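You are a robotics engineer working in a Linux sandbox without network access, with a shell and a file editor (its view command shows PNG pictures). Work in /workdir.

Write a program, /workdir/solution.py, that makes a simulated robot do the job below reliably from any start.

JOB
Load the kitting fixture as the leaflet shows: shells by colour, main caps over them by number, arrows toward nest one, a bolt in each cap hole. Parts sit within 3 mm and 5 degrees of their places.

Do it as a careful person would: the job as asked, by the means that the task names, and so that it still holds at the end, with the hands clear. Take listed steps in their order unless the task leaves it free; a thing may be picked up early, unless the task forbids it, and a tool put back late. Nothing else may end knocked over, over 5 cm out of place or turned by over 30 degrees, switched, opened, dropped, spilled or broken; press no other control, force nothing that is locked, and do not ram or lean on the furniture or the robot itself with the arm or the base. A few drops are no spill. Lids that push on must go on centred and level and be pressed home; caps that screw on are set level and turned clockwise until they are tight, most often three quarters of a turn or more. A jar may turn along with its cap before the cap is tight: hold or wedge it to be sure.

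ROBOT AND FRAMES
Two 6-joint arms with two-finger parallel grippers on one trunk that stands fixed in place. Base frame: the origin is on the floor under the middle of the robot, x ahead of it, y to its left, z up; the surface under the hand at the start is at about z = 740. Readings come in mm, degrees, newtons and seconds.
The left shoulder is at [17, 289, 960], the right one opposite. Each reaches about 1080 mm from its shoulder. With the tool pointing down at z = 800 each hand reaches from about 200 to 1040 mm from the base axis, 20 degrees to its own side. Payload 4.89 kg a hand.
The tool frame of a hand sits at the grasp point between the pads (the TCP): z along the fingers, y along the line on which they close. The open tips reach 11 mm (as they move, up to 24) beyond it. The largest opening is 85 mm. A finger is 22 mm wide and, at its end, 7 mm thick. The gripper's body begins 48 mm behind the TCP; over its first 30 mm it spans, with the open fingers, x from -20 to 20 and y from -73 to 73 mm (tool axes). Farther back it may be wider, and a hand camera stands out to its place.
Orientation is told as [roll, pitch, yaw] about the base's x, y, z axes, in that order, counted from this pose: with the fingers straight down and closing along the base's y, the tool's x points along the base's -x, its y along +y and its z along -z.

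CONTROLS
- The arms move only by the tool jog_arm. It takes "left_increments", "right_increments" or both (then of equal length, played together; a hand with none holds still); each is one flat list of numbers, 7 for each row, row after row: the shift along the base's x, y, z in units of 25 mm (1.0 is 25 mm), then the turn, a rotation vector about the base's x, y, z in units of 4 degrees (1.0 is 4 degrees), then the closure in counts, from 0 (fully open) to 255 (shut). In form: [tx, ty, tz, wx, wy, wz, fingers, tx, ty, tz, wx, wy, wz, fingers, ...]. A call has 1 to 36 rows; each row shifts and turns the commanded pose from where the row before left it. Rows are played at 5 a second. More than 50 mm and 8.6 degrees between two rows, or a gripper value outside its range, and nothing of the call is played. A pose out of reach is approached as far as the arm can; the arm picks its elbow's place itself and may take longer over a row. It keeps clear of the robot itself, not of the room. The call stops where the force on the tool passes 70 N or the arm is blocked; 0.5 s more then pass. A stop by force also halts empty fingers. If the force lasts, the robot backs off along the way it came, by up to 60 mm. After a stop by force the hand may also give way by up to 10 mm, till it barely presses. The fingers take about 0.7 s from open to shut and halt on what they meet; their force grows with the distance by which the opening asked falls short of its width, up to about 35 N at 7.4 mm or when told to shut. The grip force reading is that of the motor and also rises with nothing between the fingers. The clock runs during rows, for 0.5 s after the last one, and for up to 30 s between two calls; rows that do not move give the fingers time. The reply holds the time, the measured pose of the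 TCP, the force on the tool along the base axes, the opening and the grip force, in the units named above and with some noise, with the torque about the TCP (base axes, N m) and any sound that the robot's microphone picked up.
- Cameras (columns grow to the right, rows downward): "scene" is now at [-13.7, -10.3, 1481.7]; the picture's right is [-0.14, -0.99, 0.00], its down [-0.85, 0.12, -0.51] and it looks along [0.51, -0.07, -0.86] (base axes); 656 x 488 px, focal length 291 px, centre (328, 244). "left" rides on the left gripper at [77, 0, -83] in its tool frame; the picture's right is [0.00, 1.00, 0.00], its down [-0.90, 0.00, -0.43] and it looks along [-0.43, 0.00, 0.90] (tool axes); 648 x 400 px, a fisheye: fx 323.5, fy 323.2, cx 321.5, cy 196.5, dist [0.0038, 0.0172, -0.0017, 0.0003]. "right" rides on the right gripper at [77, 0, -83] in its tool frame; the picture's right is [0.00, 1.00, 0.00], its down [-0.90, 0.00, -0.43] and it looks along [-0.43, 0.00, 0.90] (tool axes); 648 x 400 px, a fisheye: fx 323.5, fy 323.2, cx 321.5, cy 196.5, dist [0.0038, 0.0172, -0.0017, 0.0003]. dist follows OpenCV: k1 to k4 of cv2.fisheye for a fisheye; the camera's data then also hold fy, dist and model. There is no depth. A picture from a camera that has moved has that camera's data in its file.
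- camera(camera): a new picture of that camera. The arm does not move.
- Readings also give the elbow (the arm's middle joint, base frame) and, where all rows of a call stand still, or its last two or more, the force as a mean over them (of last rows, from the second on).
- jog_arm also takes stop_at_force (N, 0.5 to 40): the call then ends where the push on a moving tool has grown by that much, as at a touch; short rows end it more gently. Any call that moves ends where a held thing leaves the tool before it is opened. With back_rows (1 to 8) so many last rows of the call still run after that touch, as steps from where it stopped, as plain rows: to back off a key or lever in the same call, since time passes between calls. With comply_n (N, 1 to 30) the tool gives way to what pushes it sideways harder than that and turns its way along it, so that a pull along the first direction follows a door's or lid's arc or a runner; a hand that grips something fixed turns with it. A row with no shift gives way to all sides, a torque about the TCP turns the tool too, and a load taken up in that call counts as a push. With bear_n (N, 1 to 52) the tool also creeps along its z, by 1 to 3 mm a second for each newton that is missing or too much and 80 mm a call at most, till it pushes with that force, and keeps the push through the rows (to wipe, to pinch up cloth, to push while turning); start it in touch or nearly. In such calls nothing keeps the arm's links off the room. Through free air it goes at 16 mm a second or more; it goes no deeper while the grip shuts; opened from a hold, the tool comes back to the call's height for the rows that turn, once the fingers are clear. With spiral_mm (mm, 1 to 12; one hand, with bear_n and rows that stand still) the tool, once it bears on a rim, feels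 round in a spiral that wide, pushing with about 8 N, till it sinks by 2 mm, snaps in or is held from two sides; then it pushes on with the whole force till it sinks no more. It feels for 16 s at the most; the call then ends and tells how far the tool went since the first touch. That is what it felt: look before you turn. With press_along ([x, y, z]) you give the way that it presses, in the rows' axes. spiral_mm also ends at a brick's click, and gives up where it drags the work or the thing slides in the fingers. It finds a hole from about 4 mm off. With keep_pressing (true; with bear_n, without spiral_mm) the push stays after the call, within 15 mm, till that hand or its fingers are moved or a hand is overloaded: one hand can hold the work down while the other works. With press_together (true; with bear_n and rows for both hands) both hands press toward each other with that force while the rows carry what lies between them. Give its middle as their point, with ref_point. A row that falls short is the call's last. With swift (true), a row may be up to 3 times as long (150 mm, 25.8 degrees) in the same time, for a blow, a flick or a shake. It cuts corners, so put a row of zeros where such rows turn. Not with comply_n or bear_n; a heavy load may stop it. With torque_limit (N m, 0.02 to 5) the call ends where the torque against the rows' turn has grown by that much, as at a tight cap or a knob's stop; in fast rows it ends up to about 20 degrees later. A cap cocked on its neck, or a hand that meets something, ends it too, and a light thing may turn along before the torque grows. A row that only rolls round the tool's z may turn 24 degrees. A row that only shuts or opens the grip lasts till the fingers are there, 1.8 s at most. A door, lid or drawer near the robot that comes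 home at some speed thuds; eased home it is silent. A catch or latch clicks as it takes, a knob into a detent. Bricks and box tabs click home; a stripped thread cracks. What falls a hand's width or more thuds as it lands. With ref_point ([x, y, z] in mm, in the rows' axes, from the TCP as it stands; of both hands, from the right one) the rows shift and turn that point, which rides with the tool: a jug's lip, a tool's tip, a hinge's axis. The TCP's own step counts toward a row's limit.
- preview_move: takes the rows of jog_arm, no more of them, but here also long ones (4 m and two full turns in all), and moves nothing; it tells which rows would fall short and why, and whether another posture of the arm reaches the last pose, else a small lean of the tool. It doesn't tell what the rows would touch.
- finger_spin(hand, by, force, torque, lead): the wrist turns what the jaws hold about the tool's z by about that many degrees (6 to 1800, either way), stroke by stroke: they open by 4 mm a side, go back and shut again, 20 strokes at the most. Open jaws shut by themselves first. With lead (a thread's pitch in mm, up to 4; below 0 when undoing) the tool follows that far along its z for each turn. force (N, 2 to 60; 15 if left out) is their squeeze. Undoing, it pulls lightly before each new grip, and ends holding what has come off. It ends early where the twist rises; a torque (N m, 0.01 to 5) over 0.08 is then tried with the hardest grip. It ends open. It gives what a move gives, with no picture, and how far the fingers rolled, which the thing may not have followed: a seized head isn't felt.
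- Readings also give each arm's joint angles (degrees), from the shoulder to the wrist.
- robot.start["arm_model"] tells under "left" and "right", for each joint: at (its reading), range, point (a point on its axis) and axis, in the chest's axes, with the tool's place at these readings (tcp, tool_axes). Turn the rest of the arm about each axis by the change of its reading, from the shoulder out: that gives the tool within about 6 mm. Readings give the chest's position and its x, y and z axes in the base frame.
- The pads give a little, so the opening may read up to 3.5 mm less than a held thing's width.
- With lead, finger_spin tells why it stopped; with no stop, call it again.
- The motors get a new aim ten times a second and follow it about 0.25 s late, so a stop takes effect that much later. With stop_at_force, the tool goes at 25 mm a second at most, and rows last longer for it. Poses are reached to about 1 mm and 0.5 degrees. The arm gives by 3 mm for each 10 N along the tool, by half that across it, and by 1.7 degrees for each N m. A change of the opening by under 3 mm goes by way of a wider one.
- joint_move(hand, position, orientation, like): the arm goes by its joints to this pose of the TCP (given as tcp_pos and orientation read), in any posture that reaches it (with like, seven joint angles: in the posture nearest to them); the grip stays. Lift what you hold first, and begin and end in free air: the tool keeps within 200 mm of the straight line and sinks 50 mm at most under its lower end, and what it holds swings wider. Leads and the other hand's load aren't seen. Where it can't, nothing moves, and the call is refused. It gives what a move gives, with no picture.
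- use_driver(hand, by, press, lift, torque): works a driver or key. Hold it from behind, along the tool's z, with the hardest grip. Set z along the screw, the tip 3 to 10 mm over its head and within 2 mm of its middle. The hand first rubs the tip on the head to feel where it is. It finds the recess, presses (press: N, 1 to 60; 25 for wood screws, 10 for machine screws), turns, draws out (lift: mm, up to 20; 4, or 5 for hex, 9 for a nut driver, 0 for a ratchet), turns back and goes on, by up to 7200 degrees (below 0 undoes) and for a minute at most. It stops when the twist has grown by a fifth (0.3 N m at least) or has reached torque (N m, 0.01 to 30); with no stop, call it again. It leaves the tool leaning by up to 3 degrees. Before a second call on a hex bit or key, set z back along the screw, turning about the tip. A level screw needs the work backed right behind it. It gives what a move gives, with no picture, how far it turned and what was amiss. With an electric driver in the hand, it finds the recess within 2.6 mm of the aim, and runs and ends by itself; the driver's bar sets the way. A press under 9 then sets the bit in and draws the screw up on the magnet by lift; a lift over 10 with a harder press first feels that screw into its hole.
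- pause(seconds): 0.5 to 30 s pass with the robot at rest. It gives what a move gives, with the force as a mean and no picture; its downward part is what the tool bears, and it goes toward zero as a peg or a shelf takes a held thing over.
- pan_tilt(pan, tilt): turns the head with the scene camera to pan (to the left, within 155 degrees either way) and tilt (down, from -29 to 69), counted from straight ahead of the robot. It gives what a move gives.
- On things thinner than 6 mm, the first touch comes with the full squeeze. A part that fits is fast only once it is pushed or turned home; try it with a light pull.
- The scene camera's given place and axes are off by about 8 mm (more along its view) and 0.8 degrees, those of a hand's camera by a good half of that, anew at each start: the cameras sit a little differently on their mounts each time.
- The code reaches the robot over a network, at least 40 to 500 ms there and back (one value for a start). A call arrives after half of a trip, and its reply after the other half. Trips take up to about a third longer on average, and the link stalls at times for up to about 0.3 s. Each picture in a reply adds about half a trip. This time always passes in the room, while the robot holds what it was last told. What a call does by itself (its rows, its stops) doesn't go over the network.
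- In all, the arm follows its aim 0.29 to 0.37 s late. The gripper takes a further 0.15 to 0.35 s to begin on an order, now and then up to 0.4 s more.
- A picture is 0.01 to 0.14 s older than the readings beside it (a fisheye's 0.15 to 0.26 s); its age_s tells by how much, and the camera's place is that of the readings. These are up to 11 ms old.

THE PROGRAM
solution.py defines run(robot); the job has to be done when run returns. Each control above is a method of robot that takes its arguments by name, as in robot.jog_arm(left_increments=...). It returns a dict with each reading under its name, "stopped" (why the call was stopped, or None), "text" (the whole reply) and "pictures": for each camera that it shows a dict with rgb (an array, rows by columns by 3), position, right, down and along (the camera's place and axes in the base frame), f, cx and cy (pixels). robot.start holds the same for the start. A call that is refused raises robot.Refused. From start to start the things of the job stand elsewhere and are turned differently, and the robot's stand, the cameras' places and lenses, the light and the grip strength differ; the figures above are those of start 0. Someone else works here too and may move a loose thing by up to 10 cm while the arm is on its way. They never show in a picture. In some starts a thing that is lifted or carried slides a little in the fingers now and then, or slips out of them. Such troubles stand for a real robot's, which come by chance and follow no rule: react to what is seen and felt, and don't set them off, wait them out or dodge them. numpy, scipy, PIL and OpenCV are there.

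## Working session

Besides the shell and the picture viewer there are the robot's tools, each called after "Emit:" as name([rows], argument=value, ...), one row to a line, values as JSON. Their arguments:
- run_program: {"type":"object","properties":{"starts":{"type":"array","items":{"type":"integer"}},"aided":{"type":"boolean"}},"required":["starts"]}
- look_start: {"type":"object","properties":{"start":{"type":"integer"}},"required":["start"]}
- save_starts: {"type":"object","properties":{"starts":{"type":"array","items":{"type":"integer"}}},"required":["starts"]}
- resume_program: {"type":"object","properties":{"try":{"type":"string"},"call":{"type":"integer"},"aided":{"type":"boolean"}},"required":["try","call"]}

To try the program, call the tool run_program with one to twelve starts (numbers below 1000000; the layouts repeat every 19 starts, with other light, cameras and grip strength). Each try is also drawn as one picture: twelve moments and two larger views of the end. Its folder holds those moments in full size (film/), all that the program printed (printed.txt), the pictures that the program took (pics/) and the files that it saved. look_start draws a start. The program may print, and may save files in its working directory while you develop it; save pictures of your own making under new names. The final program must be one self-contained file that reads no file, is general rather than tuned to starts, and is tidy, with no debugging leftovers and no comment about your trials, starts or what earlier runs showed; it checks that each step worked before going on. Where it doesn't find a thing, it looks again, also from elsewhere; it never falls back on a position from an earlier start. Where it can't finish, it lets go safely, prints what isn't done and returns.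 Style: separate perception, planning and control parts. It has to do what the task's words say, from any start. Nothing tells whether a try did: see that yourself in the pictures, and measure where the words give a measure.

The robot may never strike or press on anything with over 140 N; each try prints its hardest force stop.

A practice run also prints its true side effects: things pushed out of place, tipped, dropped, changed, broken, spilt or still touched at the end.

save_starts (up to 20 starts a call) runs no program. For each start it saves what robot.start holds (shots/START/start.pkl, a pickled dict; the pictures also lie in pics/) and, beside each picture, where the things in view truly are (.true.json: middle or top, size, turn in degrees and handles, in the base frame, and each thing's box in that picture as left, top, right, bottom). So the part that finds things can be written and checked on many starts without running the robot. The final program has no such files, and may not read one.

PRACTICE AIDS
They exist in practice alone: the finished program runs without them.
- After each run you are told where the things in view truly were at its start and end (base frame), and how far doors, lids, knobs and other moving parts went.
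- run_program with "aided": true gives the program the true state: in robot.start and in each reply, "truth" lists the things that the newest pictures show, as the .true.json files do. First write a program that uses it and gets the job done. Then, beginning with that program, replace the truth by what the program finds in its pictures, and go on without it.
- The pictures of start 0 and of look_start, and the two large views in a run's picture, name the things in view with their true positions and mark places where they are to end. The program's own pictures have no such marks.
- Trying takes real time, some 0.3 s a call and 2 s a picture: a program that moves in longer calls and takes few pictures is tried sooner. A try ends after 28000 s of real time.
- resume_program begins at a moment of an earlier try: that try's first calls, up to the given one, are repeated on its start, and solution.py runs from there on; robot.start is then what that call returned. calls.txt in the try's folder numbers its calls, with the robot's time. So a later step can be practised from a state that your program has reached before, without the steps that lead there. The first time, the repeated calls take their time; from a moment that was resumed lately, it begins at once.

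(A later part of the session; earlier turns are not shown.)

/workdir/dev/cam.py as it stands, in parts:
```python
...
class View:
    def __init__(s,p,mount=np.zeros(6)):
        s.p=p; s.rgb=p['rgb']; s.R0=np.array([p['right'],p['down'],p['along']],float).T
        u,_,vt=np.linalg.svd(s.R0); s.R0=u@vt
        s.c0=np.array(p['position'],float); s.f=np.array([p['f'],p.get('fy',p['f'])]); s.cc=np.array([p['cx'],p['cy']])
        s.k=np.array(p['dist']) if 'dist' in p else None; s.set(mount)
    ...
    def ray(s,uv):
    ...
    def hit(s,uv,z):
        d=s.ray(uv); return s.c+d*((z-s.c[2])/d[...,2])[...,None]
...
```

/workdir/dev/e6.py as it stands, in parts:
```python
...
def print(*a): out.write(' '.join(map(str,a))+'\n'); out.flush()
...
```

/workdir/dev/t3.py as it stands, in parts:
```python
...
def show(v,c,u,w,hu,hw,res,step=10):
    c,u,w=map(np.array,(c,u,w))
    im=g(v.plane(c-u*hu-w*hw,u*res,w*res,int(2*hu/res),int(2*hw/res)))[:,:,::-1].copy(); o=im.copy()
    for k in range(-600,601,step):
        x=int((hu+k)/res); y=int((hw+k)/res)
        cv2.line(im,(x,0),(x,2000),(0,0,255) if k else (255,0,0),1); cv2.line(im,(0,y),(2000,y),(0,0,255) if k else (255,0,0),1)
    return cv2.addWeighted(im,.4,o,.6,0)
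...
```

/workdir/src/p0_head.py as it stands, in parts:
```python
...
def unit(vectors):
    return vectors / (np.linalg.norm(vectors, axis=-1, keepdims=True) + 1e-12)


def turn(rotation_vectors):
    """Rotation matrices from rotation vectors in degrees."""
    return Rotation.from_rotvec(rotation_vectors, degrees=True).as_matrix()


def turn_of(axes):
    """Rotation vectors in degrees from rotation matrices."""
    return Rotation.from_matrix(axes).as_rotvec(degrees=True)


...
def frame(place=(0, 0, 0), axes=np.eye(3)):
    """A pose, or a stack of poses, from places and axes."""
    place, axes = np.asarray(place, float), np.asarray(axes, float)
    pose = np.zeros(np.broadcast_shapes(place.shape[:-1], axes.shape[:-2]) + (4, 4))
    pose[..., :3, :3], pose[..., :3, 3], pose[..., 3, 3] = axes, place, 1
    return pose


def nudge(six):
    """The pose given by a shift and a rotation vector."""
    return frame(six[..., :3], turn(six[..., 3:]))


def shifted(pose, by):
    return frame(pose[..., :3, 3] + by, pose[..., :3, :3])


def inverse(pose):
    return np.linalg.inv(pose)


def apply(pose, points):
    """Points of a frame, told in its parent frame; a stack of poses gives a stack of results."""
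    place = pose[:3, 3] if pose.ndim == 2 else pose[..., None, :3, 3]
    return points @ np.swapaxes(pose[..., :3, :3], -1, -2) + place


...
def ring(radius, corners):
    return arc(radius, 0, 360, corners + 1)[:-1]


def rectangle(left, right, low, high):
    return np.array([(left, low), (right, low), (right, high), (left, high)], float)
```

View /workdir/v/a.png

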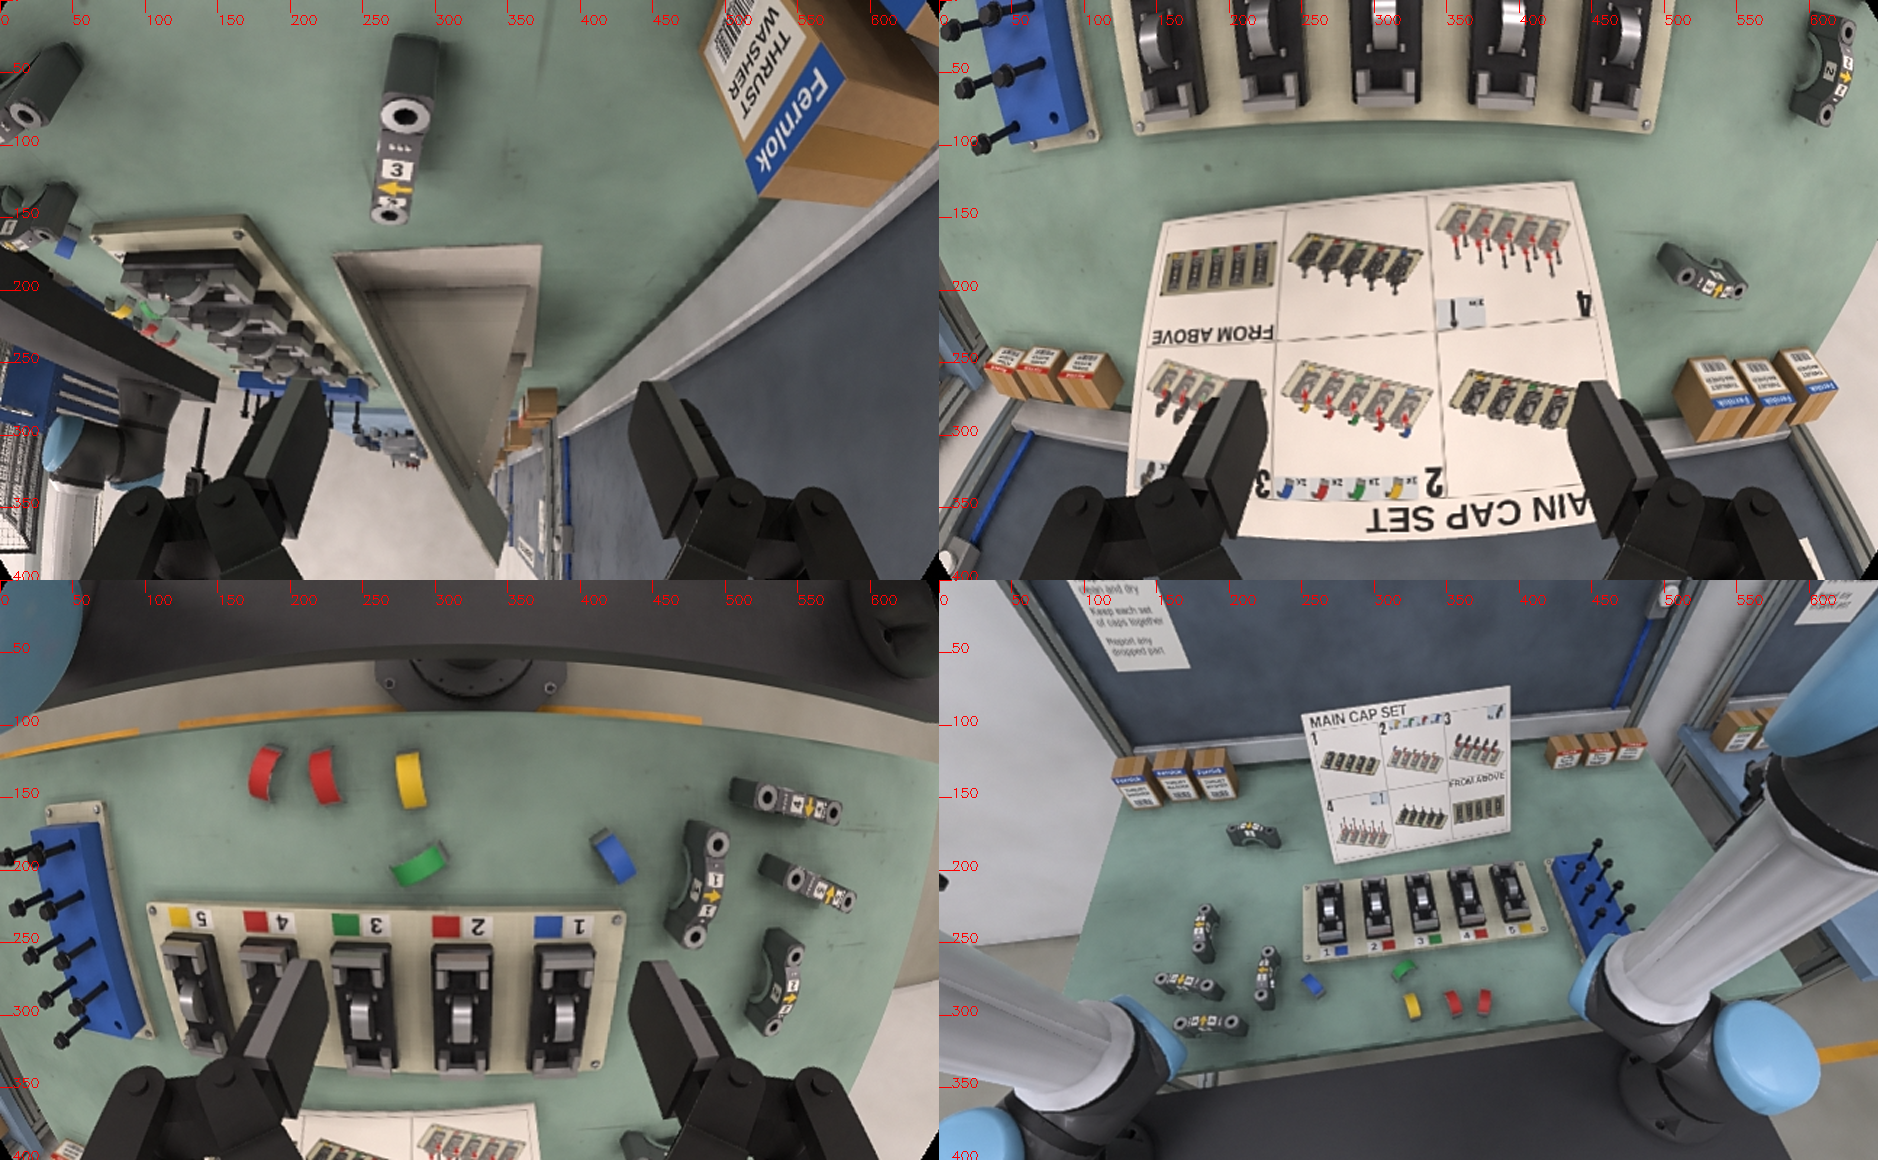

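```bash
cd /workdir && python - <<'E'
import sys; sys.path.insert(0,'dev')
from cam import *
from t3 import show
np.set_printoptions(precision=1,suppress=True)
L=pickle.load(open('runs/010_start0/log.pkl','rb')); m=np.load('dev/m0_left.npy')
a,b,s=View(L[11]['pic'],m),View(L[12]['pic'],m),View(L[15]['pic'])
print('foot',a.hit([229.7,176],740),'back',a.hit([373,169],740))
print(b.hit([154.5,152.4],740),b.hit([438,125],740))
print(s.hit([272.4,195.2],740),s.hit([393.8,173.1],740))
def tri(obs):
    A=np.zeros((3,3));r=np.zeros(3)
    for v,uv in obs:
        d=v.ray(uv);M=np.eye(3)-np.outer(d,d);A+=M;r+=M@v.c
    return np.linalg.solve(A,r)
print('top',tri([(a,[343,390]),(s,[249.7,92.4])]))
t=View(L[13]['pic'],m)
ims=[show(t,[485,-100,754],[0,-1,0],[-1,0,0],270,120,.3)]
r=[View(L[i]['pic']) for i in (5,6,7,8)]
print([v.c for v in r])
w=ims[0].shape[1]
im=np.hstack([show(t,[425,-445,z],[1,0,0],[0,-1,0],180,90,.4) for z in (785,748)]); ims.append(im)
im=np.hstack([show(r[2],[425,-445,z],[1,0,0],[0,-1,0],180,90,.4) for z in (785,748)]); ims.append(im)
cv2.imwrite('v/a.png',np.vstack(ims))
E
```

```text
foot [629.7  66.3 740. ] back [821.7  87.3 740. ]
[ 676.1 -346.5  740. ] [633.2  78.7 740. ]
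[637.3  82.2 740. ] [ 677.6 -339.6  740. ]
top [ 781.7   94.8 1004.5]
[array([ 323.2, -445.7,  982.5]), array([ 422.8, -445.3,  986. ]), array([ 425.8, -476.9,  983.7]), array([ 424.6, -404. ,  984.1])]
```

View /workdir/v/a.png

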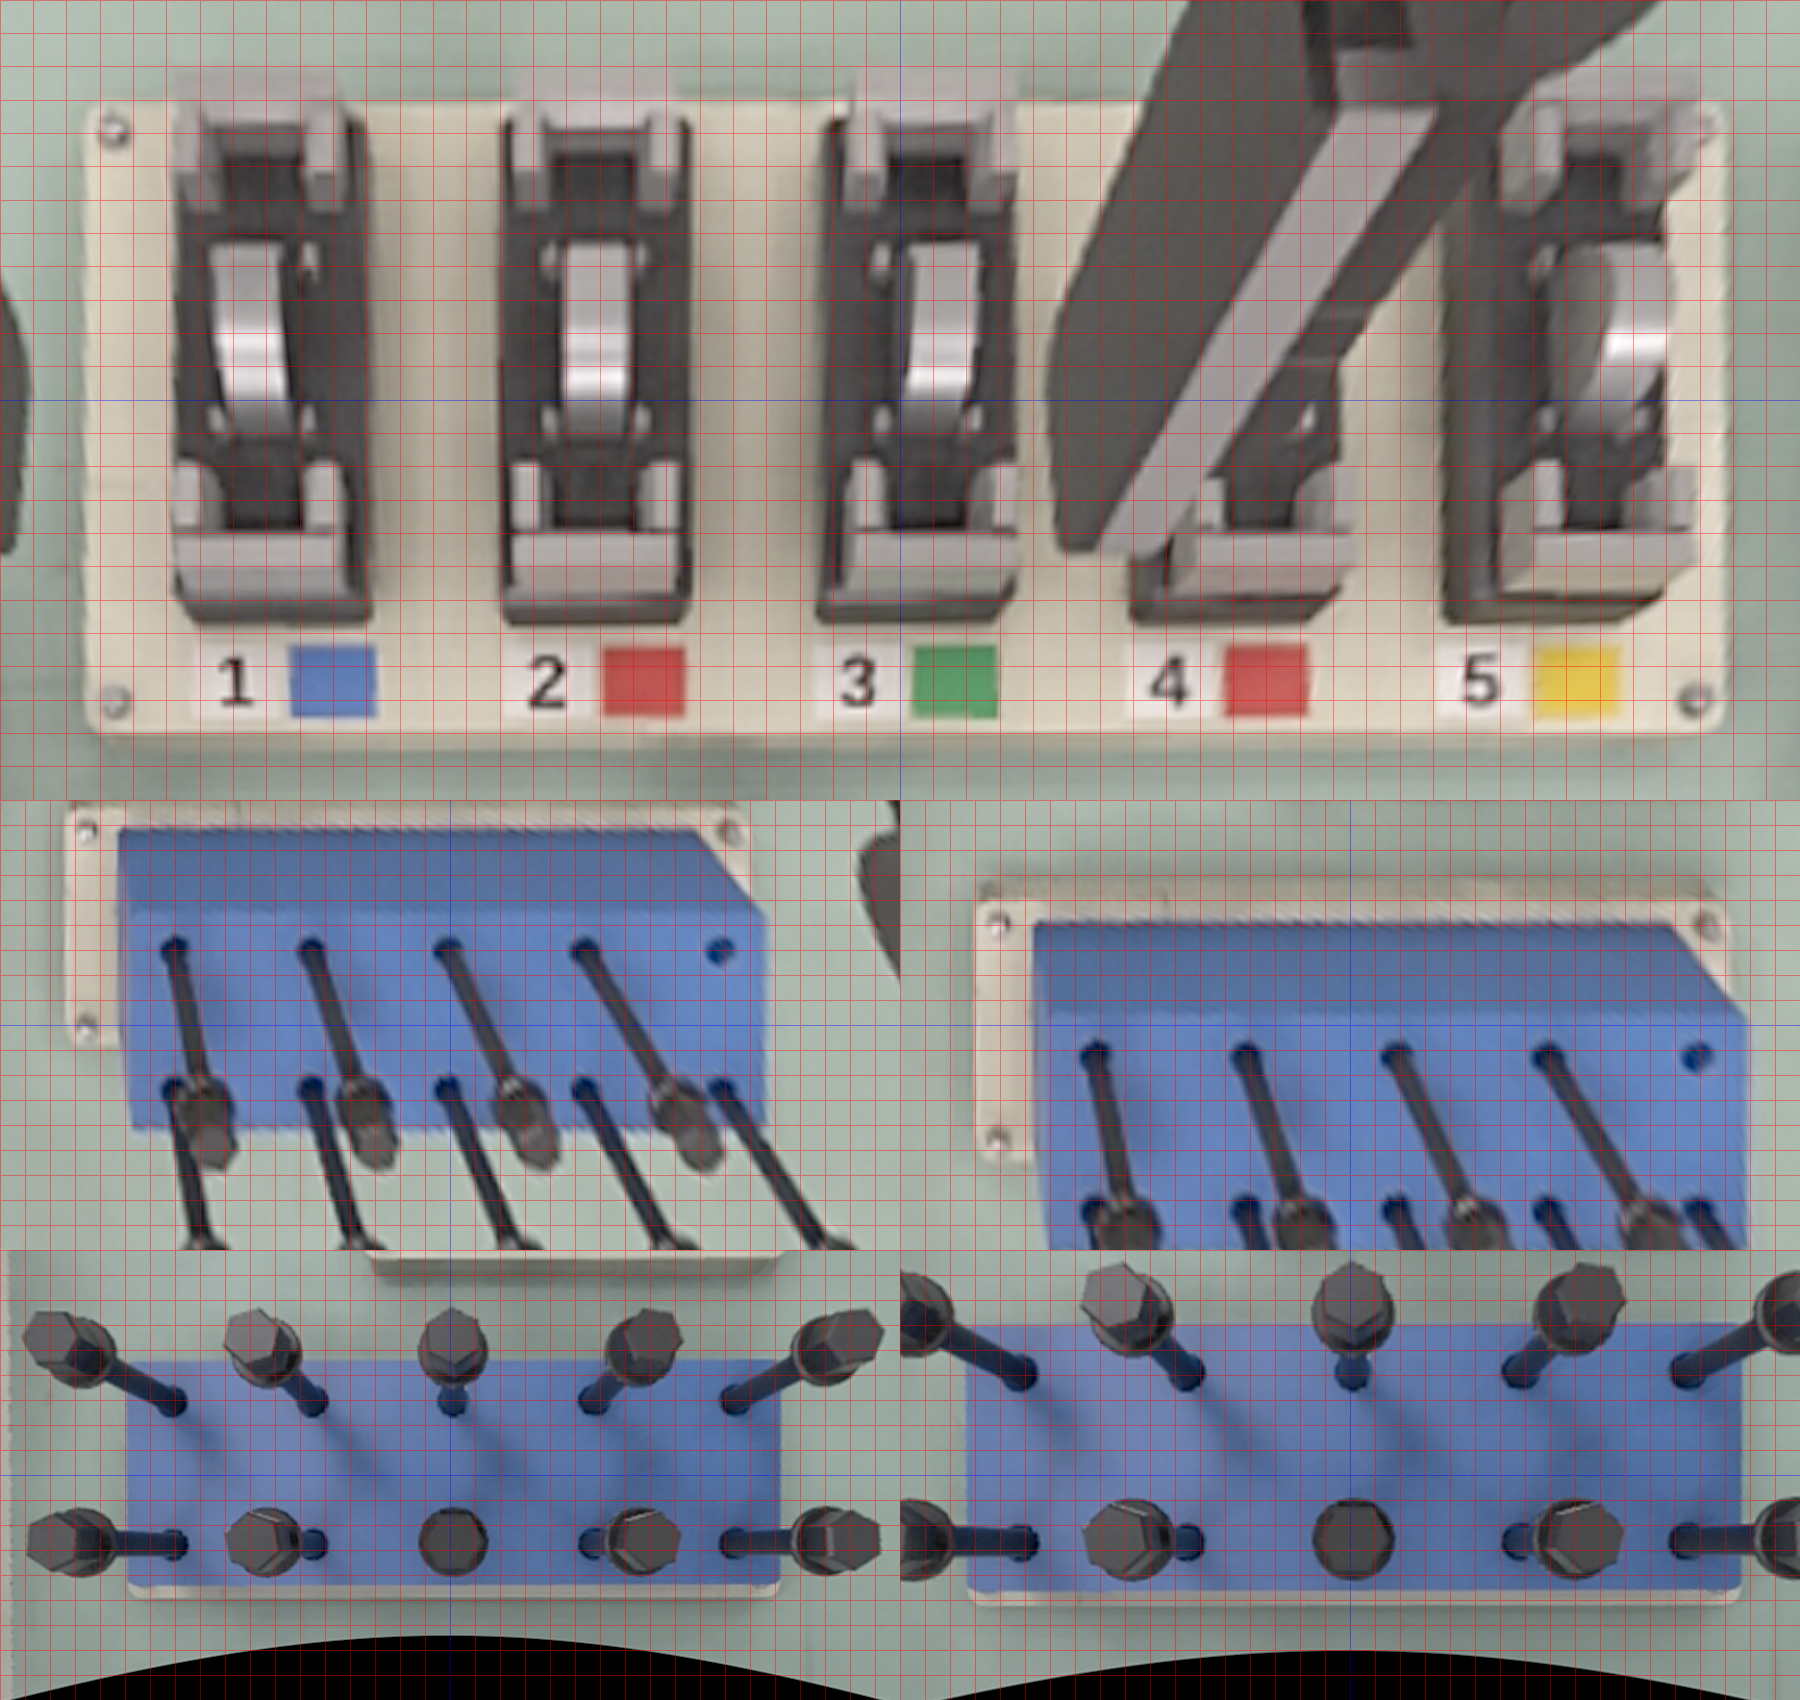

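```bash
cd /workdir
cat > src/p1_models.py <<'E'
# ======================================================================================
# Models: what the things measure and look like
# ======================================================================================

RED, GREEN, BLUE, YELLOW, TINTED, WHITE, BEIGE, BLACK, GREY, METAL, BENCH, ANY = range(12)
COLOUR_NAMES = {RED: "red", GREEN: "green", BLUE: "blue", YELLOW: "yellow"}

BENCH_Z = 740.0
PLATE_TOP = 14.0
NEST_FLOOR = 34.0
NEST_Y = (186.0, 93.0, 0.0, -93.0, -186.0)
HOLE_X = 42.7
RACK_FLOOR = 8.0
RACK_TOP = 46.0
RACK_HOLES = [(x, y) for y in (27.5, -27.5) for x in (-110, -55, 0, 55, 110)]
BOLT_LENGTH = 93.0
SHANK_LENGTH = 80.0
ON_EDGE = frame(axes=np.array([X, Z, -Y]).T)


class Face:
    """A flat polygon, counter-clockwise from outside.

    For each side, `beyond` holds the normal of the next face where that has the same look, so
    that the side shows only in outline; None marks a side that always shows.
    """

    def __init__(self, corners, look, beyond=None):
        self.corners, self.look = corners, look
        self.following = np.roll(corners, -1, axis=0)
        self.normal = unit(np.cross(corners, self.following).sum(0))
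        self.beyond = [-self.normal if n is None else n for n in beyond or [None] * len(corners)]

    def area_samples(self, step):
        along = unit(self.following[0] - self.corners[0])
        basis = np.array([along, np.cross(self.normal, along)])
        flat = (self.corners - self.corners[0]) @ basis.T
        low, size = flat.min(0), np.ptp(flat, axis=0)
        counts = np.ceil(size / step).astype(int)
        grid = low + (np.indices(counts).reshape(2, -1).T + 0.5) * size / counts
        inside = np.zeros(len(grid), bool)
        for (u0, v0), (u1, v1) in zip(flat, np.roll(flat, -1, axis=0)):
            if v0 != v1:
                crossing = u0 + (grid[:, 1] - v0) * (u1 - u0) / (v1 - v0)
                inside ^= ((v0 > grid[:, 1]) != (v1 > grid[:, 1])) & (grid[:, 0] < crossing)
        points = self.corners[0] + grid[inside] @ basis
        return np.c_[points, np.tile([*self.normal, np.prod(size / counts), self.look], (len(points), 1))]

    def edge_samples(self, step):
        rows = []
        for start, end, beyond in zip(self.corners, self.following, self.beyond):
            length = np.linalg.norm(end - start)
            count = int(np.ceil(length / step))
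            points = start + np.outer((np.arange(count) + 0.5) / count, end - start)
            shared = [*unit(end - start), *self.normal, *beyond, length / count, self.look]
            rows.append(np.c_[points, np.tile(shared, (count, 1))])
        return np.vstack(rows)


def sticker(outline, look, pose):
    """One face in the x-y plane of a pose."""
    return [Face(apply(pose, np.c_[outline, np.zeros(len(outline))]), look)]


def prism(outline, low, high, look, pose=frame(), wall_looks=None, ends=(True, True)):
    """The faces of a counter-clockwise outline drawn out along the z of a pose."""
    count = len(outline)
    looks = wall_looks or [look] * count
    bottom, top = (apply(pose, np.c_[outline, np.full(count, z)]) for z in (low, high))
    up = pose[:3, 2]
    sides = np.roll(bottom, -1, axis=0) - bottom
    walls = unit(np.cross(sides, up))
    faces = []
    for i in range(count):
        before, after = i - 1, (i + 1) % count
        beyond = [-up if looks[i] == look else None, None, up if looks[i] == look else None, None]
        for slot, other, bend in ((1, after, sides[after] @ walls[i]), (3, before, sides[i] @ walls[before])):
            if looks[other] == looks[i]:
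                beyond[slot] = walls[other] if bend < 0 else walls[i]
        faces.append(Face(np.array([bottom[i], bottom[after], top[after], top[i]]), looks[i], beyond))
    if ends[0]:
        faces.append(Face(bottom[::-1], look, list(np.roll(walls[::-1], -1, axis=0))))
    if ends[1]:
        faces.append(Face(top, look, list(walls)))
    return faces


def block(left, right, near, far, low, high, look):
    return prism(rectangle(left, right, near, far), low, high, look)


def rounded(left, right, near, far, radius):
    centres = rectangle(left + radius, right - radius, near + radius, far - radius)
    return np.vstack([centre + arc(radius, 180 + 90 * i, 270 + 90 * i, 3) for i, centre in enumerate(centres)])


class Shape:
    """A rigid thing, sampled into points on its faces and points on its edges."""

    def __init__(self, body, stickers=(), step=2.0):
        area = np.vstack([face.area_samples(step) for face in body])
        marked = np.zeros(len(area), bool)
        if stickers:
            marks = np.vstack([face.area_samples(step) for face in stickers])
            area = area[cKDTree(marks[:, :3]).query(area[:, :3])[0] > 0.9 * step]
            marked = np.r_[np.zeros(len(area), bool), np.ones(len(marks), bool)]
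            area = np.vstack([area, marks])
        self.points, self.normals, self.areas = area[:, :3], area[:, 3:6], area[:, 6]
        self.looks = area[:, 7].astype(int)
        self.telling = np.where(marked | (self.looks < TINTED), 3.0, 1.0)
        edges = np.vstack([face.edge_samples(step) for face in [*body, *stickers]])
        self.edge_points, self.edge_ways, self.edge_normals, self.edge_beyond = np.split(edges[:, :12], 4, axis=1)
        self.edge_lengths, self.edge_looks = edges[:, 12], edges[:, 13].astype(int)
        corners = np.vstack([face.corners for face in body])
        self.corners = np.unique(corners.round(2), axis=0)
        self.middle = (corners.min(0) + corners.max(0)) / 2
        self.radius = np.linalg.norm(corners - self.middle, axis=1).max()
        outline = np.unique(self.edge_points.round(1), axis=0)
        self.solid = np.vstack([self.points, outline])

    def probes(self, count):
        """Evenly drawn indices of face points, and the weight that each stands for."""
        total = np.cumsum(self.areas * self.telling)
        jitter = np.random.default_rng(count).random(count)
        return np.searchsorted(total, (np.arange(count) + jitter) / count * total[-1]), total[-1] / count


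def shell_shape(colour):
    """Origin on the axis of the arch, x along its chord, z toward its crown."""
    outside = np.vstack([arc(26.5, 0, 33, 4)[:-1], arc(26.5, 33, 147, 13), arc(26.5, 147, 180, 4)[1:]])
    outline = np.vstack([outside, arc(24, 180, 0, 13)])
    looks = [colour if 3 <= i < 15 else METAL for i in range(len(outline))]
    return Shape(prism(outline, -9.5, 9.5, METAL, ON_EDGE, looks), step=1.5)


def on_crown(angle, radius):
    """A pose on a cap's crown, with z along the outward normal."""
    return frame(axes=turn(angle * Y)) @ frame(radius * Z)


CAP_LABELS = [on_crown(-15.3, 57.5), on_crown(15.3, 57.5)]
CAP_DOTS = [on_crown(-27.5, 57.5), on_crown(27.5, 57.5)]
CAP_ARROW = np.array([(-2.2, -10), (2.2, -10), (2.2, -1.3), (7, -1.3), (0, 9.7), (-7, -1.3), (-2.2, -1.3)])


def cap_shape():
    """Origin in the middle of the parting face, x through the holes, y along the arrow."""
    outline = np.vstack([[(31, 0)], arc(57, 57, 123, 9), [(-31, 0)], arc(26.5, 180, 0, 13)])
    bridge = prism(outline, -10.5, 10.5, GREY, ON_EDGE)
    body = [face for face in bridge if np.abs(face.corners[:, 0]).min() < 30.9]
    stickers = sticker(CAP_ARROW, YELLOW, frame(57.8 * Z))
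    for side, label in zip((-1, 1), CAP_LABELS):
        boss = frame(side * HOLE_X * X)
        walls = prism(rounded(-11.75, 11.75, -11.75, 11.75, 4), 0, 47.5, GREY, boss, ends=(True, False))
        body += [face for face in walls if face.normal[0] * side > -0.9]
        body += sticker(ring(11, 16), METAL, shifted(boss, 48.7 * Z))
        stickers += sticker(ring(5.5, 12), BLACK, shifted(boss, 48.8 * Z))
        stickers += sticker(rectangle(-6, 6, -8, 8), WHITE, label)
        flank = frame(axes=turn((90 + 90 * side) * Z)) @ ON_EDGE @ frame((0, 45.5, 11))
        stickers += sticker(rectangle(-9, 9, -7, 7), WHITE, flank)
    return Shape(body, stickers)


def bolt_shape():
    """Origin at the tip, z toward the head."""
    shank = prism(ring(4.6, 12), 0, SHANK_LENGTH, BLACK, ends=(True, False))
    flange = prism(ring(10.5, 16), SHANK_LENGTH, SHANK_LENGTH + 2.5, BLACK, ends=(True, False))
    head = prism(ring(9.2, 12), SHANK_LENGTH + 2.5, BOLT_LENGTH, BLACK, ends=(False, True))
    return Shape(shank + flange + head, step=1.5)


PATCH_PLACES = [np.array([-85, y - 15.5, PLATE_TOP + 0.3]) for y in NEST_Y]
LABEL_PLACES = [np.array([-85, y + 14.5, PLATE_TOP + 0.3]) for y in NEST_Y]
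FIELD = rectangle(-11, 11, -13, 13)


def patches_shape(colours):
    return Shape([sticker(FIELD, colour, frame(place))[0] for colour, place in zip(colours, PATCH_PLACES)])


def fixture_shape(colours):
    """Origin on the bench under the middle nest, x along the nests, y toward nest one."""
    body = prism(rounded(-100, 90, -246, 246, 8), 0, PLATE_TOP, BEIGE, ends=(False, True))
    stickers = []
    for y, colour, patch, label in zip(NEST_Y, colours, PATCH_PLACES, LABEL_PLACES):
        body += block(-68, 68, y - 28, y + 28, PLATE_TOP, NEST_FLOOR, BLACK)
        body += prism(arc(24, 0, 180, 11), -8.3, 8.3, METAL, frame((0, y, NEST_FLOOR)) @ ON_EDGE)
        for way in (-1, 1):
            body += block(*sorted((way * 57, way * 66)), y - 22, y + 22, NEST_FLOOR, NEST_FLOOR + 14, METAL)
            for side in (-1, 1):
                cheek = sorted((y + side * 12.5, y + side * 22))
                body += block(*sorted((way * 38, way * 57)), *cheek, NEST_FLOOR, NEST_FLOOR + 14, METAL)
                lug = sorted((y + side * 12.3, y + side * 15))
                body += block(*sorted((way * 20, way * 26)), *lug, NEST_FLOOR, NEST_FLOOR + 6, METAL)
        stickers += sticker(FIELD, colour, frame(patch)) + sticker(FIELD, WHITE, frame(label))
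    shape = Shape(body, stickers)
    beside = np.abs(shape.points[:, 1, None] - np.array(NEST_Y)).min(1) > 28
    covered = ~beside & (np.abs(shape.points[:, 0]) < 68) & (np.abs(shape.points[:, 2] - PLATE_TOP) < 0.1)
    shape.areas[covered] = 0
    return shape


def rack_shape():
    """Origin on the bench under its middle, x along its rows."""
    foot = prism(rounded(-150, 150, -52, 52, 8), 0, RACK_FLOOR, BEIGE, ends=(False, True))
    holes = [sticker(ring(5.5, 12), BLACK, frame((x, y, RACK_TOP + 0.1)))[0] for x, y in RACK_HOLES]
    shape = Shape(foot + prism(rectangle(-128, 128, -44, 44), RACK_FLOOR, RACK_TOP, BLUE, ends=(False, True)), holes)
    under = (np.abs(shape.points[:, :2]) < (128, 44)).all(1) & (shape.looks == BEIGE)
    shape.areas[under] = 0
    return shape


def leaflet_shape():
    """The leaning board on its stand. Origin in the middle of its foot, x toward its back."""
    outline = np.array([(0, 0), (195, 0), (156, 264), (152, 264)], float)
    return Shape(prism(outline, -212, 212, WHITE, ON_EDGE), step=3.0)


def finger_reach(gap):
    """How far the finger tips stand beyond the TCP at an opening."""
    return np.interp(gap, (20, 35, 52, 85), (24.2, 23.0, 20.6, 11.0))


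def gripper_shape(gap, step):
    """The fingers, palm, camera and wrist at an opening, in the tool frame."""
    tip, inner = finger_reach(gap), gap / 2
    body = block(-38, 38, -42, 42, -150, -72, BLACK) + block(-20, 20, -40, 40, -72, -48, BLACK)
    for way in (90, 270):
        side = frame(axes=turn(way * Z)) @ ON_EDGE
        pad = rectangle(inner, inner + 7, tip - 37.5, tip)
        backing = [(inner + 7, tip - 44), (inner + 14, tip - 44), (inner + 14, tip - 11), (inner + 7, tip - 4)]
        elbow = min(inner + 50, 75)
        knuckle = [(inner + 2, tip - 46), (14, -50), (14, -72), (elbow, -72), (elbow, -60),
                   (inner + 32, tip - 42), (inner + 14, tip - 35), (inner + 3, tip - 37.5)]
        body += prism(pad, -11, 11, METAL, side) + prism(np.array(backing), -8, 8, BLACK, side)
        body += prism(np.array(knuckle), -15, 15, BLACK, side)
    return Shape(body, step=step)


E
cat > src/p2_perception.py <<'E'
# ======================================================================================
# Perception: pictures, and fitting models to them
# ======================================================================================

# Seen from inside a face of each look, the change of (r, g, b) across its edge.
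EDGE_STEP = {
    RED: (-1, 0.5, 0.5), GREEN: (0.8, -0.6, 0.4), BLUE: (0.7, 0.3, -1), YELLOW: (-0.5, -0.5, 0.6),
    WHITE: (-0.4, -0.4, -0.4), BEIGE: (-0.7, -0.2, -0.2), BLACK: (0.6, 0.6, 0.6), GREY: (0.3, 0.5, 0.3),
}


def ramp(values, zero, one):
    return np.clip((values - zero) / (one - zero), 0, 1)


def likeness(tone):
    """For each look, how well each pixel of a white-balanced picture suits it (0 to 1)."""
    r, g, b = np.moveaxis(tone, -1, 0)
    light = (r + g + b) / 3
    redness = (r - g) / (r + g + 0.1)
    yellowness = ((r + g) / 2 - b) / ((r + g) / 2 + b + 0.1)
    suits = np.ones((ANY + 1,) + light.shape, np.float32)
    suits[RED] = ramp(redness, 0.15, 0.3)
    suits[GREEN] = ramp(redness, -0.18, -0.27) * ramp(yellowness, -0.08, 0.02)
    suits[BLUE] = ramp(yellowness, -0.12, -0.24) * ramp(light, 0.09, 0.15)
    suits[YELLOW] = ramp(yellowness, 0.22, 0.36) * ramp(redness, 0.3, 0.2)
    suits[TINTED] = suits[:TINTED].max(0)
    plain = 1 - suits[TINTED]
    suits[BENCH] = plain * ramp(redness, -0.045, -0.075) * ramp(light, 0.22, 0.32)
    plain = plain - suits[BENCH]
    suits[WHITE] = plain * ramp(light, 0.45, 0.7)
    suits[BEIGE] = plain * ramp(light + 2 * np.clip(yellowness, -0.05, 0.1), 0.42, 0.62)
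    suits[BLACK] = plain * ramp(light, 0.4, 0.22)
    suits[GREY] = plain * ramp(light, 0.62, 0.42)
    suits[METAL] = plain * ramp(light, 0.1, 0.2)
    return suits


class Camera:
    """What is learnt about a camera: how it sits on its mount, and the colour it gives white."""

    def __init__(self):
        self.mount = np.zeros(6)
        self.white = None


class View:
    """One picture with its camera, and what the known things should look like in it."""

    def __init__(self, picture, camera, grippers):
        self.camera, self.grippers = camera, grippers
        self.rgb = np.asarray(picture["rgb"], np.float32)
        self.height, self.width = self.rgb.shape[:2]
        left, _, right = np.linalg.svd(np.array([picture[k] for k in ("right", "down", "along")], float).T)
        self.stated = frame(picture["position"], left @ right)
        self.focal = np.float32([picture["f"], picture.get("fy", picture["f"])])
        self.centre = np.float32([picture["cx"], picture["cy"]])
        self.bend = [float(k) for k in picture["dist"]] if picture.get("model") == "fisheye" else None
        if camera.white is None:
            paleness = self.rgb.min(2)
            low, high = np.percentile(paleness, (96, 99))
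            camera.white = self.rgb[(paleness >= low) & (paleness <= high)].mean(0)
        self.balance()

    def balance(self):
        self.tone = self.rgb / self.camera.white.astype(np.float32)
        self.suits = likeness(cv2.GaussianBlur(self.tone, (0, 0), 0.7))
        self.depth = np.full((self.height, self.width), 1e4, np.float32)
        self.explained = np.full_like(self.depth, 0.5)

    @property
    def pose(self):
        return self.stated @ nudge(self.camera.mount)

    def bent(self, angle):
        square = angle * angle
        k1, k2, k3, k4 = self.bend
        return 1 + square * (k1 + square * (k2 + square * (k3 + square * k4)))

    def pixels(self, local):
        """Where points of the camera's frame lie in the picture."""
        x, y, z = np.moveaxis(local, -1, 0)
        if self.bend is None:
            scale = 1 / np.maximum(z, 1e-3)
        else:
            radius = np.sqrt(x * x + y * y) + 1e-6
            angle = np.minimum(np.arctan2(radius, z), 1.6)
            scale = angle * self.bent(angle) / radius
        return np.stack([x * scale, y * scale], -1) * self.focal + self.centre

    def project(self, points):
        return self.pixels(apply(inverse(self.pose), points))

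    def at_height(self, pixels, z):
        """Where the rays through pixels come down to a height; very far off if they do not."""
        flat = (pixels - self.centre) / self.focal
        if self.bend is not None:
            seen = np.linalg.norm(flat, axis=-1, keepdims=True) + 1e-9
            angle = seen
            for _ in range(5):
                angle = seen / self.bent(angle)
            flat = flat * np.tan(np.minimum(angle, 1.5)) / seen
        pose = self.pose
        rays = flat @ pose[:3, :2].T + pose[:3, 2]
        return pose[:3, 3] + rays * ((z - pose[2, 3]) / np.minimum(rays[..., 2], -1e-3))[..., None]

    def cells(self, pixels):
        """Flat pixel indices, and which of them lie inside the picture."""
        u, v = pixels[..., 0] + 0.5, pixels[..., 1] + 0.5
        inside = (u > 2) & (u < self.width - 2) & (v > 2) & (v < self.height - 2)
        return np.where(inside, v.astype(np.int32) * self.width + u.astype(np.int32), 0), inside

    def sample(self, pixels):
        pixels = pixels.astype(np.float32)
        return cv2.remap(self.tone, pixels[..., 0], pixels[..., 1], cv2.INTER_LINEAR, None, cv2.BORDER_REPLICATE)

    def patch(self, pose, xs, ys):
        """The picture as it lies on the x-y plane of a pose."""
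        x, y = np.meshgrid(xs, ys, indexing="ij")
        return self.sample(self.project(apply(pose, np.stack([x, y, 0 * x], -1))))

    def expect(self, things, bench):
        """Draw the known things, to tell which pixels they explain and what they hide."""
        size = (self.height // 2 + 1, self.width // 2 + 1)
        depth, found = np.full(size, 1e4, np.float32), []
        to_camera = inverse(self.pose)
        for shape, pose, look in [*things, *self.grippers]:
            relative = to_camera @ pose
            local = apply(relative, shape.points)
            facing = (np.einsum("ij,ij->i", local, shape.normals @ relative[:3, :3].T) < 0) & (shape.areas > 0)
            cells, inside = self.cells(self.pixels(local[facing]))
            looks = shape.looks[facing][inside] if look is None else np.full(inside.sum(), look)
            found.append(np.c_[cells[inside] // self.width // 2, cells[inside] % self.width // 2, looks,
                               np.linalg.norm(local[facing][inside], axis=1)])
        found = np.vstack(found)
        (rows, columns, looks), distances = found[:, :3].astype(int).T, found[:, 3].astype(np.float32)
        np.minimum.at(depth, (rows, columns), distances)
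        small, large = np.ones((3, 3), np.uint8), np.ones((5, 5), np.uint8)
        depth = cv2.morphologyEx(depth, cv2.MORPH_OPEN, large)
        in_front = distances < cv2.dilate(depth, small)[rows, columns] + 4
        shown = np.zeros((ANY + 1,) + size, np.uint8)
        shown[looks[in_front], rows[in_front], columns[in_front]] = 1
        ground = self.at_height(np.moveaxis(np.indices(size)[::-1], 0, -1) * 2 + 0.5, BENCH_Z)
        shown[BENCH] = depth > 9e3
        shown[ANY] |= shown[BENCH] & ~bench(ground)
        self.depth = self.doubled(depth)
        self.explained = np.full_like(self.depth, 0.3)
        for look in np.flatnonzero(shown.any((1, 2))):
            near = self.doubled(cv2.dilate(shown[look], large))
            self.explained = np.maximum(self.explained, near * self.suits[look])

    def doubled(self, half):
        return half.repeat(2, 0).repeat(2, 1)[:self.height, :self.width]


def evidence(views, shape, poses, count=400):
    """For each pose: how many more pixels the shape explains than the known things do alone,
    how many suit it, and how many it covers."""
    chosen, weight = shape.probes(count)
    points, normals = shape.points[chosen].astype(np.float32), shape.normals[chosen].astype(np.float32)
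    sums = np.zeros((3, len(poses)))
    for view in views:
        relative = (inverse(view.pose) @ poses).astype(np.float32)
        first = shape.looks[chosen] * view.depth.size
        for at in range(0, len(poses), 200):
            batch = relative[at:at + 200]
            local = apply(batch, points)
            eyes = -np.einsum("nji,nj->ni", batch[:, :3, :3], batch[:, :3, 3])
            facing = np.maximum(eyes @ normals.T - np.einsum("ij,ij->i", points, normals), 0)
            distance = np.sqrt(np.einsum("nij,nij->ni", local, local))
            cells, inside = view.cells(view.pixels(local))
            area = facing / distance ** 3 * (inside & (distance < view.depth.take(cells) + 8))
            suited = (area * view.suits.take(first + cells)).sum(1)
            found = [suited - (area * view.explained.take(cells)).sum(1), suited, area.sum(1)]
            sums[:, at:at + 200] += np.array(found) * weight * view.focal.prod()
    return sums


def varied(shape, poses, changes, axes):
    """Poses shifted along, and turned about, axes through the shape's middle."""
    pivots = frame(apply(poses, shape.middle[None])[..., 0, :], axes)
    return pivots @ nudge(changes) @ inverse(pivots) @ poses


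def climb(views, shape, poses, spread, axes=np.eye(3), plausibility=None, keep=12, rounds=10):
    """From many guesses, the few distinct poses that explain most, best first."""
    rng = np.random.default_rng(0)

    def merit(candidates, count):
        gain = evidence(views, shape, candidates, count)[0]
        return gain if plausibility is None else np.minimum(gain, gain * plausibility(candidates))

    def best_of(candidates, merits, most):
        marks = apply(candidates, shape.middle + shape.radius * np.eye(3)[[0, 2]]).reshape(-1, 6)
        chosen, merits = [], merits.copy()
        while len(chosen) < most and np.isfinite(merits.max()):
            chosen.append(merits.argmax())
            merits[np.abs(marks - marks[chosen[-1]]).max(1) < 0.25 * shape.radius] = -np.inf
        return candidates[chosen]

    poses = best_of(poses, merit(poses, 160), keep)
    for scale in np.geomspace(1, 0.1, rounds):
        changes = rng.normal(size=(len(poses), 40, 6)) * spread * scale * rng.uniform(0.3, 1, (1, 40, 1))
        changes[:, 0] = 0
        brood = varied(shape, poses[:, None], changes, axes)
        merits = merit(brood.reshape(-1, 4, 4), 300 if scale > 0.3 else 700).reshape(len(poses), -1)
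        parents = brood[np.arange(len(poses)), merits.argmax(1)]
        poses = best_of(parents, merits.max(1), max(3, int(0.75 * len(poses))))
    return poses


class Edges:
    """A shape's edges as one picture shows them, sought within `reach` pixels of a pose."""

    def __init__(self, view, shape, pose, reach):
        relative = inverse(view.pose) @ pose
        sight = inverse(relative)[:3, 3] - shape.edge_points
        distance = np.linalg.norm(sight, axis=1)
        facing, beyond = (np.einsum("ij,ij->i", sight, n) for n in (shape.edge_normals, shape.edge_beyond))
        chosen = np.flatnonzero((facing > 0) & (beyond < 0))
        cells, inside = view.cells(view.pixels(apply(relative, shape.edge_points[chosen])))
        chosen = chosen[inside & (distance[chosen] < view.depth.take(cells) + 8)]
        self.view, self.points = view, shape.edge_points[chosen]
        self.pixels, self.outward, self.weights = np.zeros((0, 2)), np.zeros((0, 2)), np.zeros(0)
        if len(chosen):
            pixels = view.pixels(apply(relative, self.points))
            ways = view.pixels(apply(relative, self.points + shape.edge_ways[chosen])) - pixels
            self.outward = unit(ways[:, ::-1] * (-1, 1))
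            offsets, strength = self.steps(pixels, shape.edge_looks[chosen], reach)
            self.pixels = pixels + offsets[:, None] * self.outward
            self.weights = strength * np.minimum(np.linalg.norm(ways, axis=1) * shape.edge_lengths[chosen], 4) / 4

    def steps(self, pixels, looks, reach):
        """How far outward of each pixel the fitting change of colour lies, and how clear it is."""
        offsets = np.arange(-reach - 3, reach + 3.01, 0.5)
        profiles = self.view.sample(pixels[:, None] + offsets[:, None] * self.outward[:, None])
        slopes = gaussian_filter1d(profiles, 1.6, axis=1, order=1) * 6
        response = np.linalg.norm(slopes, axis=2) / 2
        for look in set(looks) & set(EDGE_STEP):
            response[looks == look] = slopes[looks == look] @ np.float32(EDGE_STEP[look])
        before, here, after = response[:, 5:-7], response[:, 6:-6], response[:, 7:-5]
        peaks = np.sqrt(np.maximum(here, 0)) * (here >= before) * (here > after)
        best = np.arange(len(pixels)), (peaks / (1 + (offsets[6:-6] / reach) ** 2)).argmax(1)
        curve = np.minimum(before[best] - 2 * here[best] + after[best], -1e-6)
        between = np.clip(0.25 * (before[best] - after[best]) / curve, -0.25, 0.25)
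        return offsets[6:-6][best[1]] + between, ramp(peaks[best] ** 2, 0.03, 0.15)

    def errors(self, pose):
        return np.einsum("ij,ij->i", self.view.project(apply(pose, self.points)) - self.pixels, self.outward)

    def residuals(self, pose, tolerance):
        """Errors for a least-squares fit, flattened beyond a tolerance so that stray edges count little."""
        errors = self.errors(pose) / tolerance
        return np.sqrt(self.weights) * errors / np.sqrt(1 + errors ** 2) * tolerance


def refine(views, shape, pose, spread, axes=np.eye(3), expected=None):
    """Fit a pose to the edges in the pictures; `spread` tells how far it may stray from the expected one."""
    expected = pose if expected is None else expected
    pivot = frame(apply(expected, shape.middle), axes)
    step = inverse(pivot) @ pose @ inverse(expected) @ pivot
    change, spread = np.r_[step[:3, 3], turn_of(step[:3, :3])], np.maximum(spread, 0.01)
    for reach in (4, 3, 2):
        edges = [Edges(view, shape, varied(shape, expected, change, axes), reach) for view in views]

        def residuals(values):
            guess = varied(shape, expected, values, axes)
            return np.concatenate([e.residuals(guess, reach / 2) for e in edges] + [values / spread])

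        change = least_squares(residuals, change, method="lm", max_nfev=60, xtol=1e-4, ftol=1e-4).x
    return varied(shape, expected, change, axes)


E
cat > dev/build.py <<'E'
import sys,glob
src=''.join(open(f).read() for f in sorted(glob.glob('/workdir/src/p*.py'))).rstrip()+'\n'
open('/workdir/dev/sol.py','w').write(src)
if len(sys.argv)>1:
    extra=''.join('\n\n'+open(f).read() for f in sys.argv[1:] if f!='final')
    open('/workdir/solution.py','w').write(src+extra)
E
cat > dev/vis.py <<'E'
import numpy as np, cv2, sol as S
def draw(view,items,crop=None,scale=3,gamma=.7,base=None,edges=True):
    """items: (shape,pose,colour)"""
    im=(255*(view.rgb/255)**gamma).astype(np.uint8)[:,:,::-1] if base is None else base
    if crop is not None:
        uv=view.project(S.apply(items[0][1],items[0][0].middle)); W,H=crop
        M=np.float32([[scale,0,W/2-uv[0]*scale],[0,scale,H/2-uv[1]*scale]])
    else:
        W,H=int(view.width*scale),int(view.height*scale); M=np.float32([[scale,0,(scale-1)/2],[0,scale,(scale-1)/2]])
    out=cv2.warpAffine(np.ascontiguousarray(im),M,(W,H),flags=cv2.INTER_CUBIC)
    for sh,T,col in items:
        e=S.Edges(view,sh,T,2)
        if not len(e.points): continue
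        uv=view.project(S.apply(T,e.points))@M[:,:2].T+M[:,2]
        for p in uv: cv2.circle(out,(int(p[0]*16),int(p[1]*16)),10,col,-1,cv2.LINE_AA,4)
    return out
def grid(ims,cols,name='v/a.png',labels=None):
    ims=[i.copy() for i in ims]
    if labels:
        for i,l in zip(ims,labels): cv2.putText(i,str(l),(4,16),0,.5,(0,0,0),3); cv2.putText(i,str(l),(4,16),0,.5,(0,255,255),1)
    H=max(i.shape[0] for i in ims);W=max(i.shape[1] for i in ims)
    ims=[cv2.copyMakeBorder(i,0,H-i.shape[0],0,W-i.shape[1],0) for i in ims]
    while len(ims)%cols: ims.append(np.zeros_like(ims[0]))
    cv2.imwrite(name,np.vstack([np.hstack(ims[k:k+cols]) for k in range(0,len(ims),cols)]))
PAL=np.array([(0,0,255),(0,200,0),(255,0,0),(0,255,255),(0,0,0),(255,255,255),(120,190,230),(0,0,0),(90,90,90),(200,100,200),(110,150,110)],float)
def classes(view):
    s=view.suits[:11].copy(); s[S.TINTED]=0; s[S.METAL]*=.6; s[S.GREY]*=.9; s[S.WHITE]*=.9
    return PAL[s.argmax(0)].astype(np.uint8)
def unexpl(view):
    im=(255*(view.rgb/255)**.7)[:,:,::-1]; u=(1-view.explained)[...,None]/.7
    return (im*(1-.7*u)+np.array([255,0,255])*.7*u).astype(np.uint8)
E
python dev/build.py && cat > dev/g2.py <<'E'
import sys,time,pickle; sys.path.insert(0,'dev')
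from sol import *; import vis
np.set_printoptions(precision=2,suppress=True,linewidth=170)
t=time.time(); fx=fixture_shape([TINTED]*5); print(len(fx.points),time.time()-t); t=time.time()
cap=cap_shape(); print(len(cap.points),len(cap.edge_points),time.time()-t); t=time.time()
g=gripper_shape(85,1.5); print(len(g.points),time.time()-t); t=time.time()
ims=[];lab=[]
for i in range(19):
    s=pickle.load(open(f'shots/{i}/start.pkl','rb'))
    v=View(s['pictures']['scene'],Camera(),[])
    import json
    tr=json.load(open(f'shots/{i}/pics/000_scene.true.json'))['things']
    b=np.array([x['centre'] for x in tr if 'bolt' in x['name']]); F=frame([b[:,0].min()+170,b[:,1].max()+317,740])
    t=time.time()
    xs,ys,yaws=np.meshgrid(np.arange(350,800,20),np.arange(-300,301,16),np.arange(-30,31,10))
    P=frame(np.c_[xs.ravel(),ys.ravel(),np.full(xs.size,740)],turn(yaws.ravel()[:,None]*Z))
    T=climb([v],fx,P,np.array([10,10,3,0,0,4]))
    e=evidence([v],fx,T)
    print(i,v.camera.white,T[0][:3,3]-F[:3,3],turn_of(T[0][:3,:3])[2].round(1),e[1]/e[2],round(time.time()-t,1))
    if i<6: ims.append(vis.draw(v,[(fx,T[0],(0,0,255))],(640,400),2)); ims.append(vis.draw(v,[(fx,T[0],(0,0,255))],(640,400),2,base=vis.classes(v)))
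vis.grid(ims,3)
E
python dev/g2.py
```

```text
74832 0.5218920707702637
4298 2357 0.06360697746276855
35930 0.07050561904907227Traceback (most recent call last):
  File "/workdir/dev/g2.py", line 17, in <module>
    T=climb([v],fx,P,np.array([10,10,3,0,0,4]))
  File "/workdir/dev/sol.py", line 546, in climb
    brood = varied(shape, poses[:, None], changes, axes)
  File "/workdir/dev/sol.py", line 523, in varied
    return pivots @ nudge(changes) @ inverse(pivots) @ poses
                    ~~~~~^^^^^^^^^
  File "/workdir/dev/sol.py", line 55, in nudge
    return frame(six[..., :3], turn(six[..., 3:]))
                               ~~~~^^^^^^^^^^^^^^
  File "/workdir/dev/sol.py", line 28, in turn
    return Rotation.from_rotvec(rotation_vectors, degrees=True).as_matrix()
           ~~~~~~~~~~~~~~~~~~~~^^^^^^^^^^^^^^^^^^^^^^^^^^^^^^^^
  File "scipy/spatial/transform/_rotation.pyx", line 1280, in scipy.spatial.transform._rotation.Rotation.from_rotvec
ValueError: Expected `rot_vec` to have shape (3,) or (N, 3), got (12, 40, 3)
```

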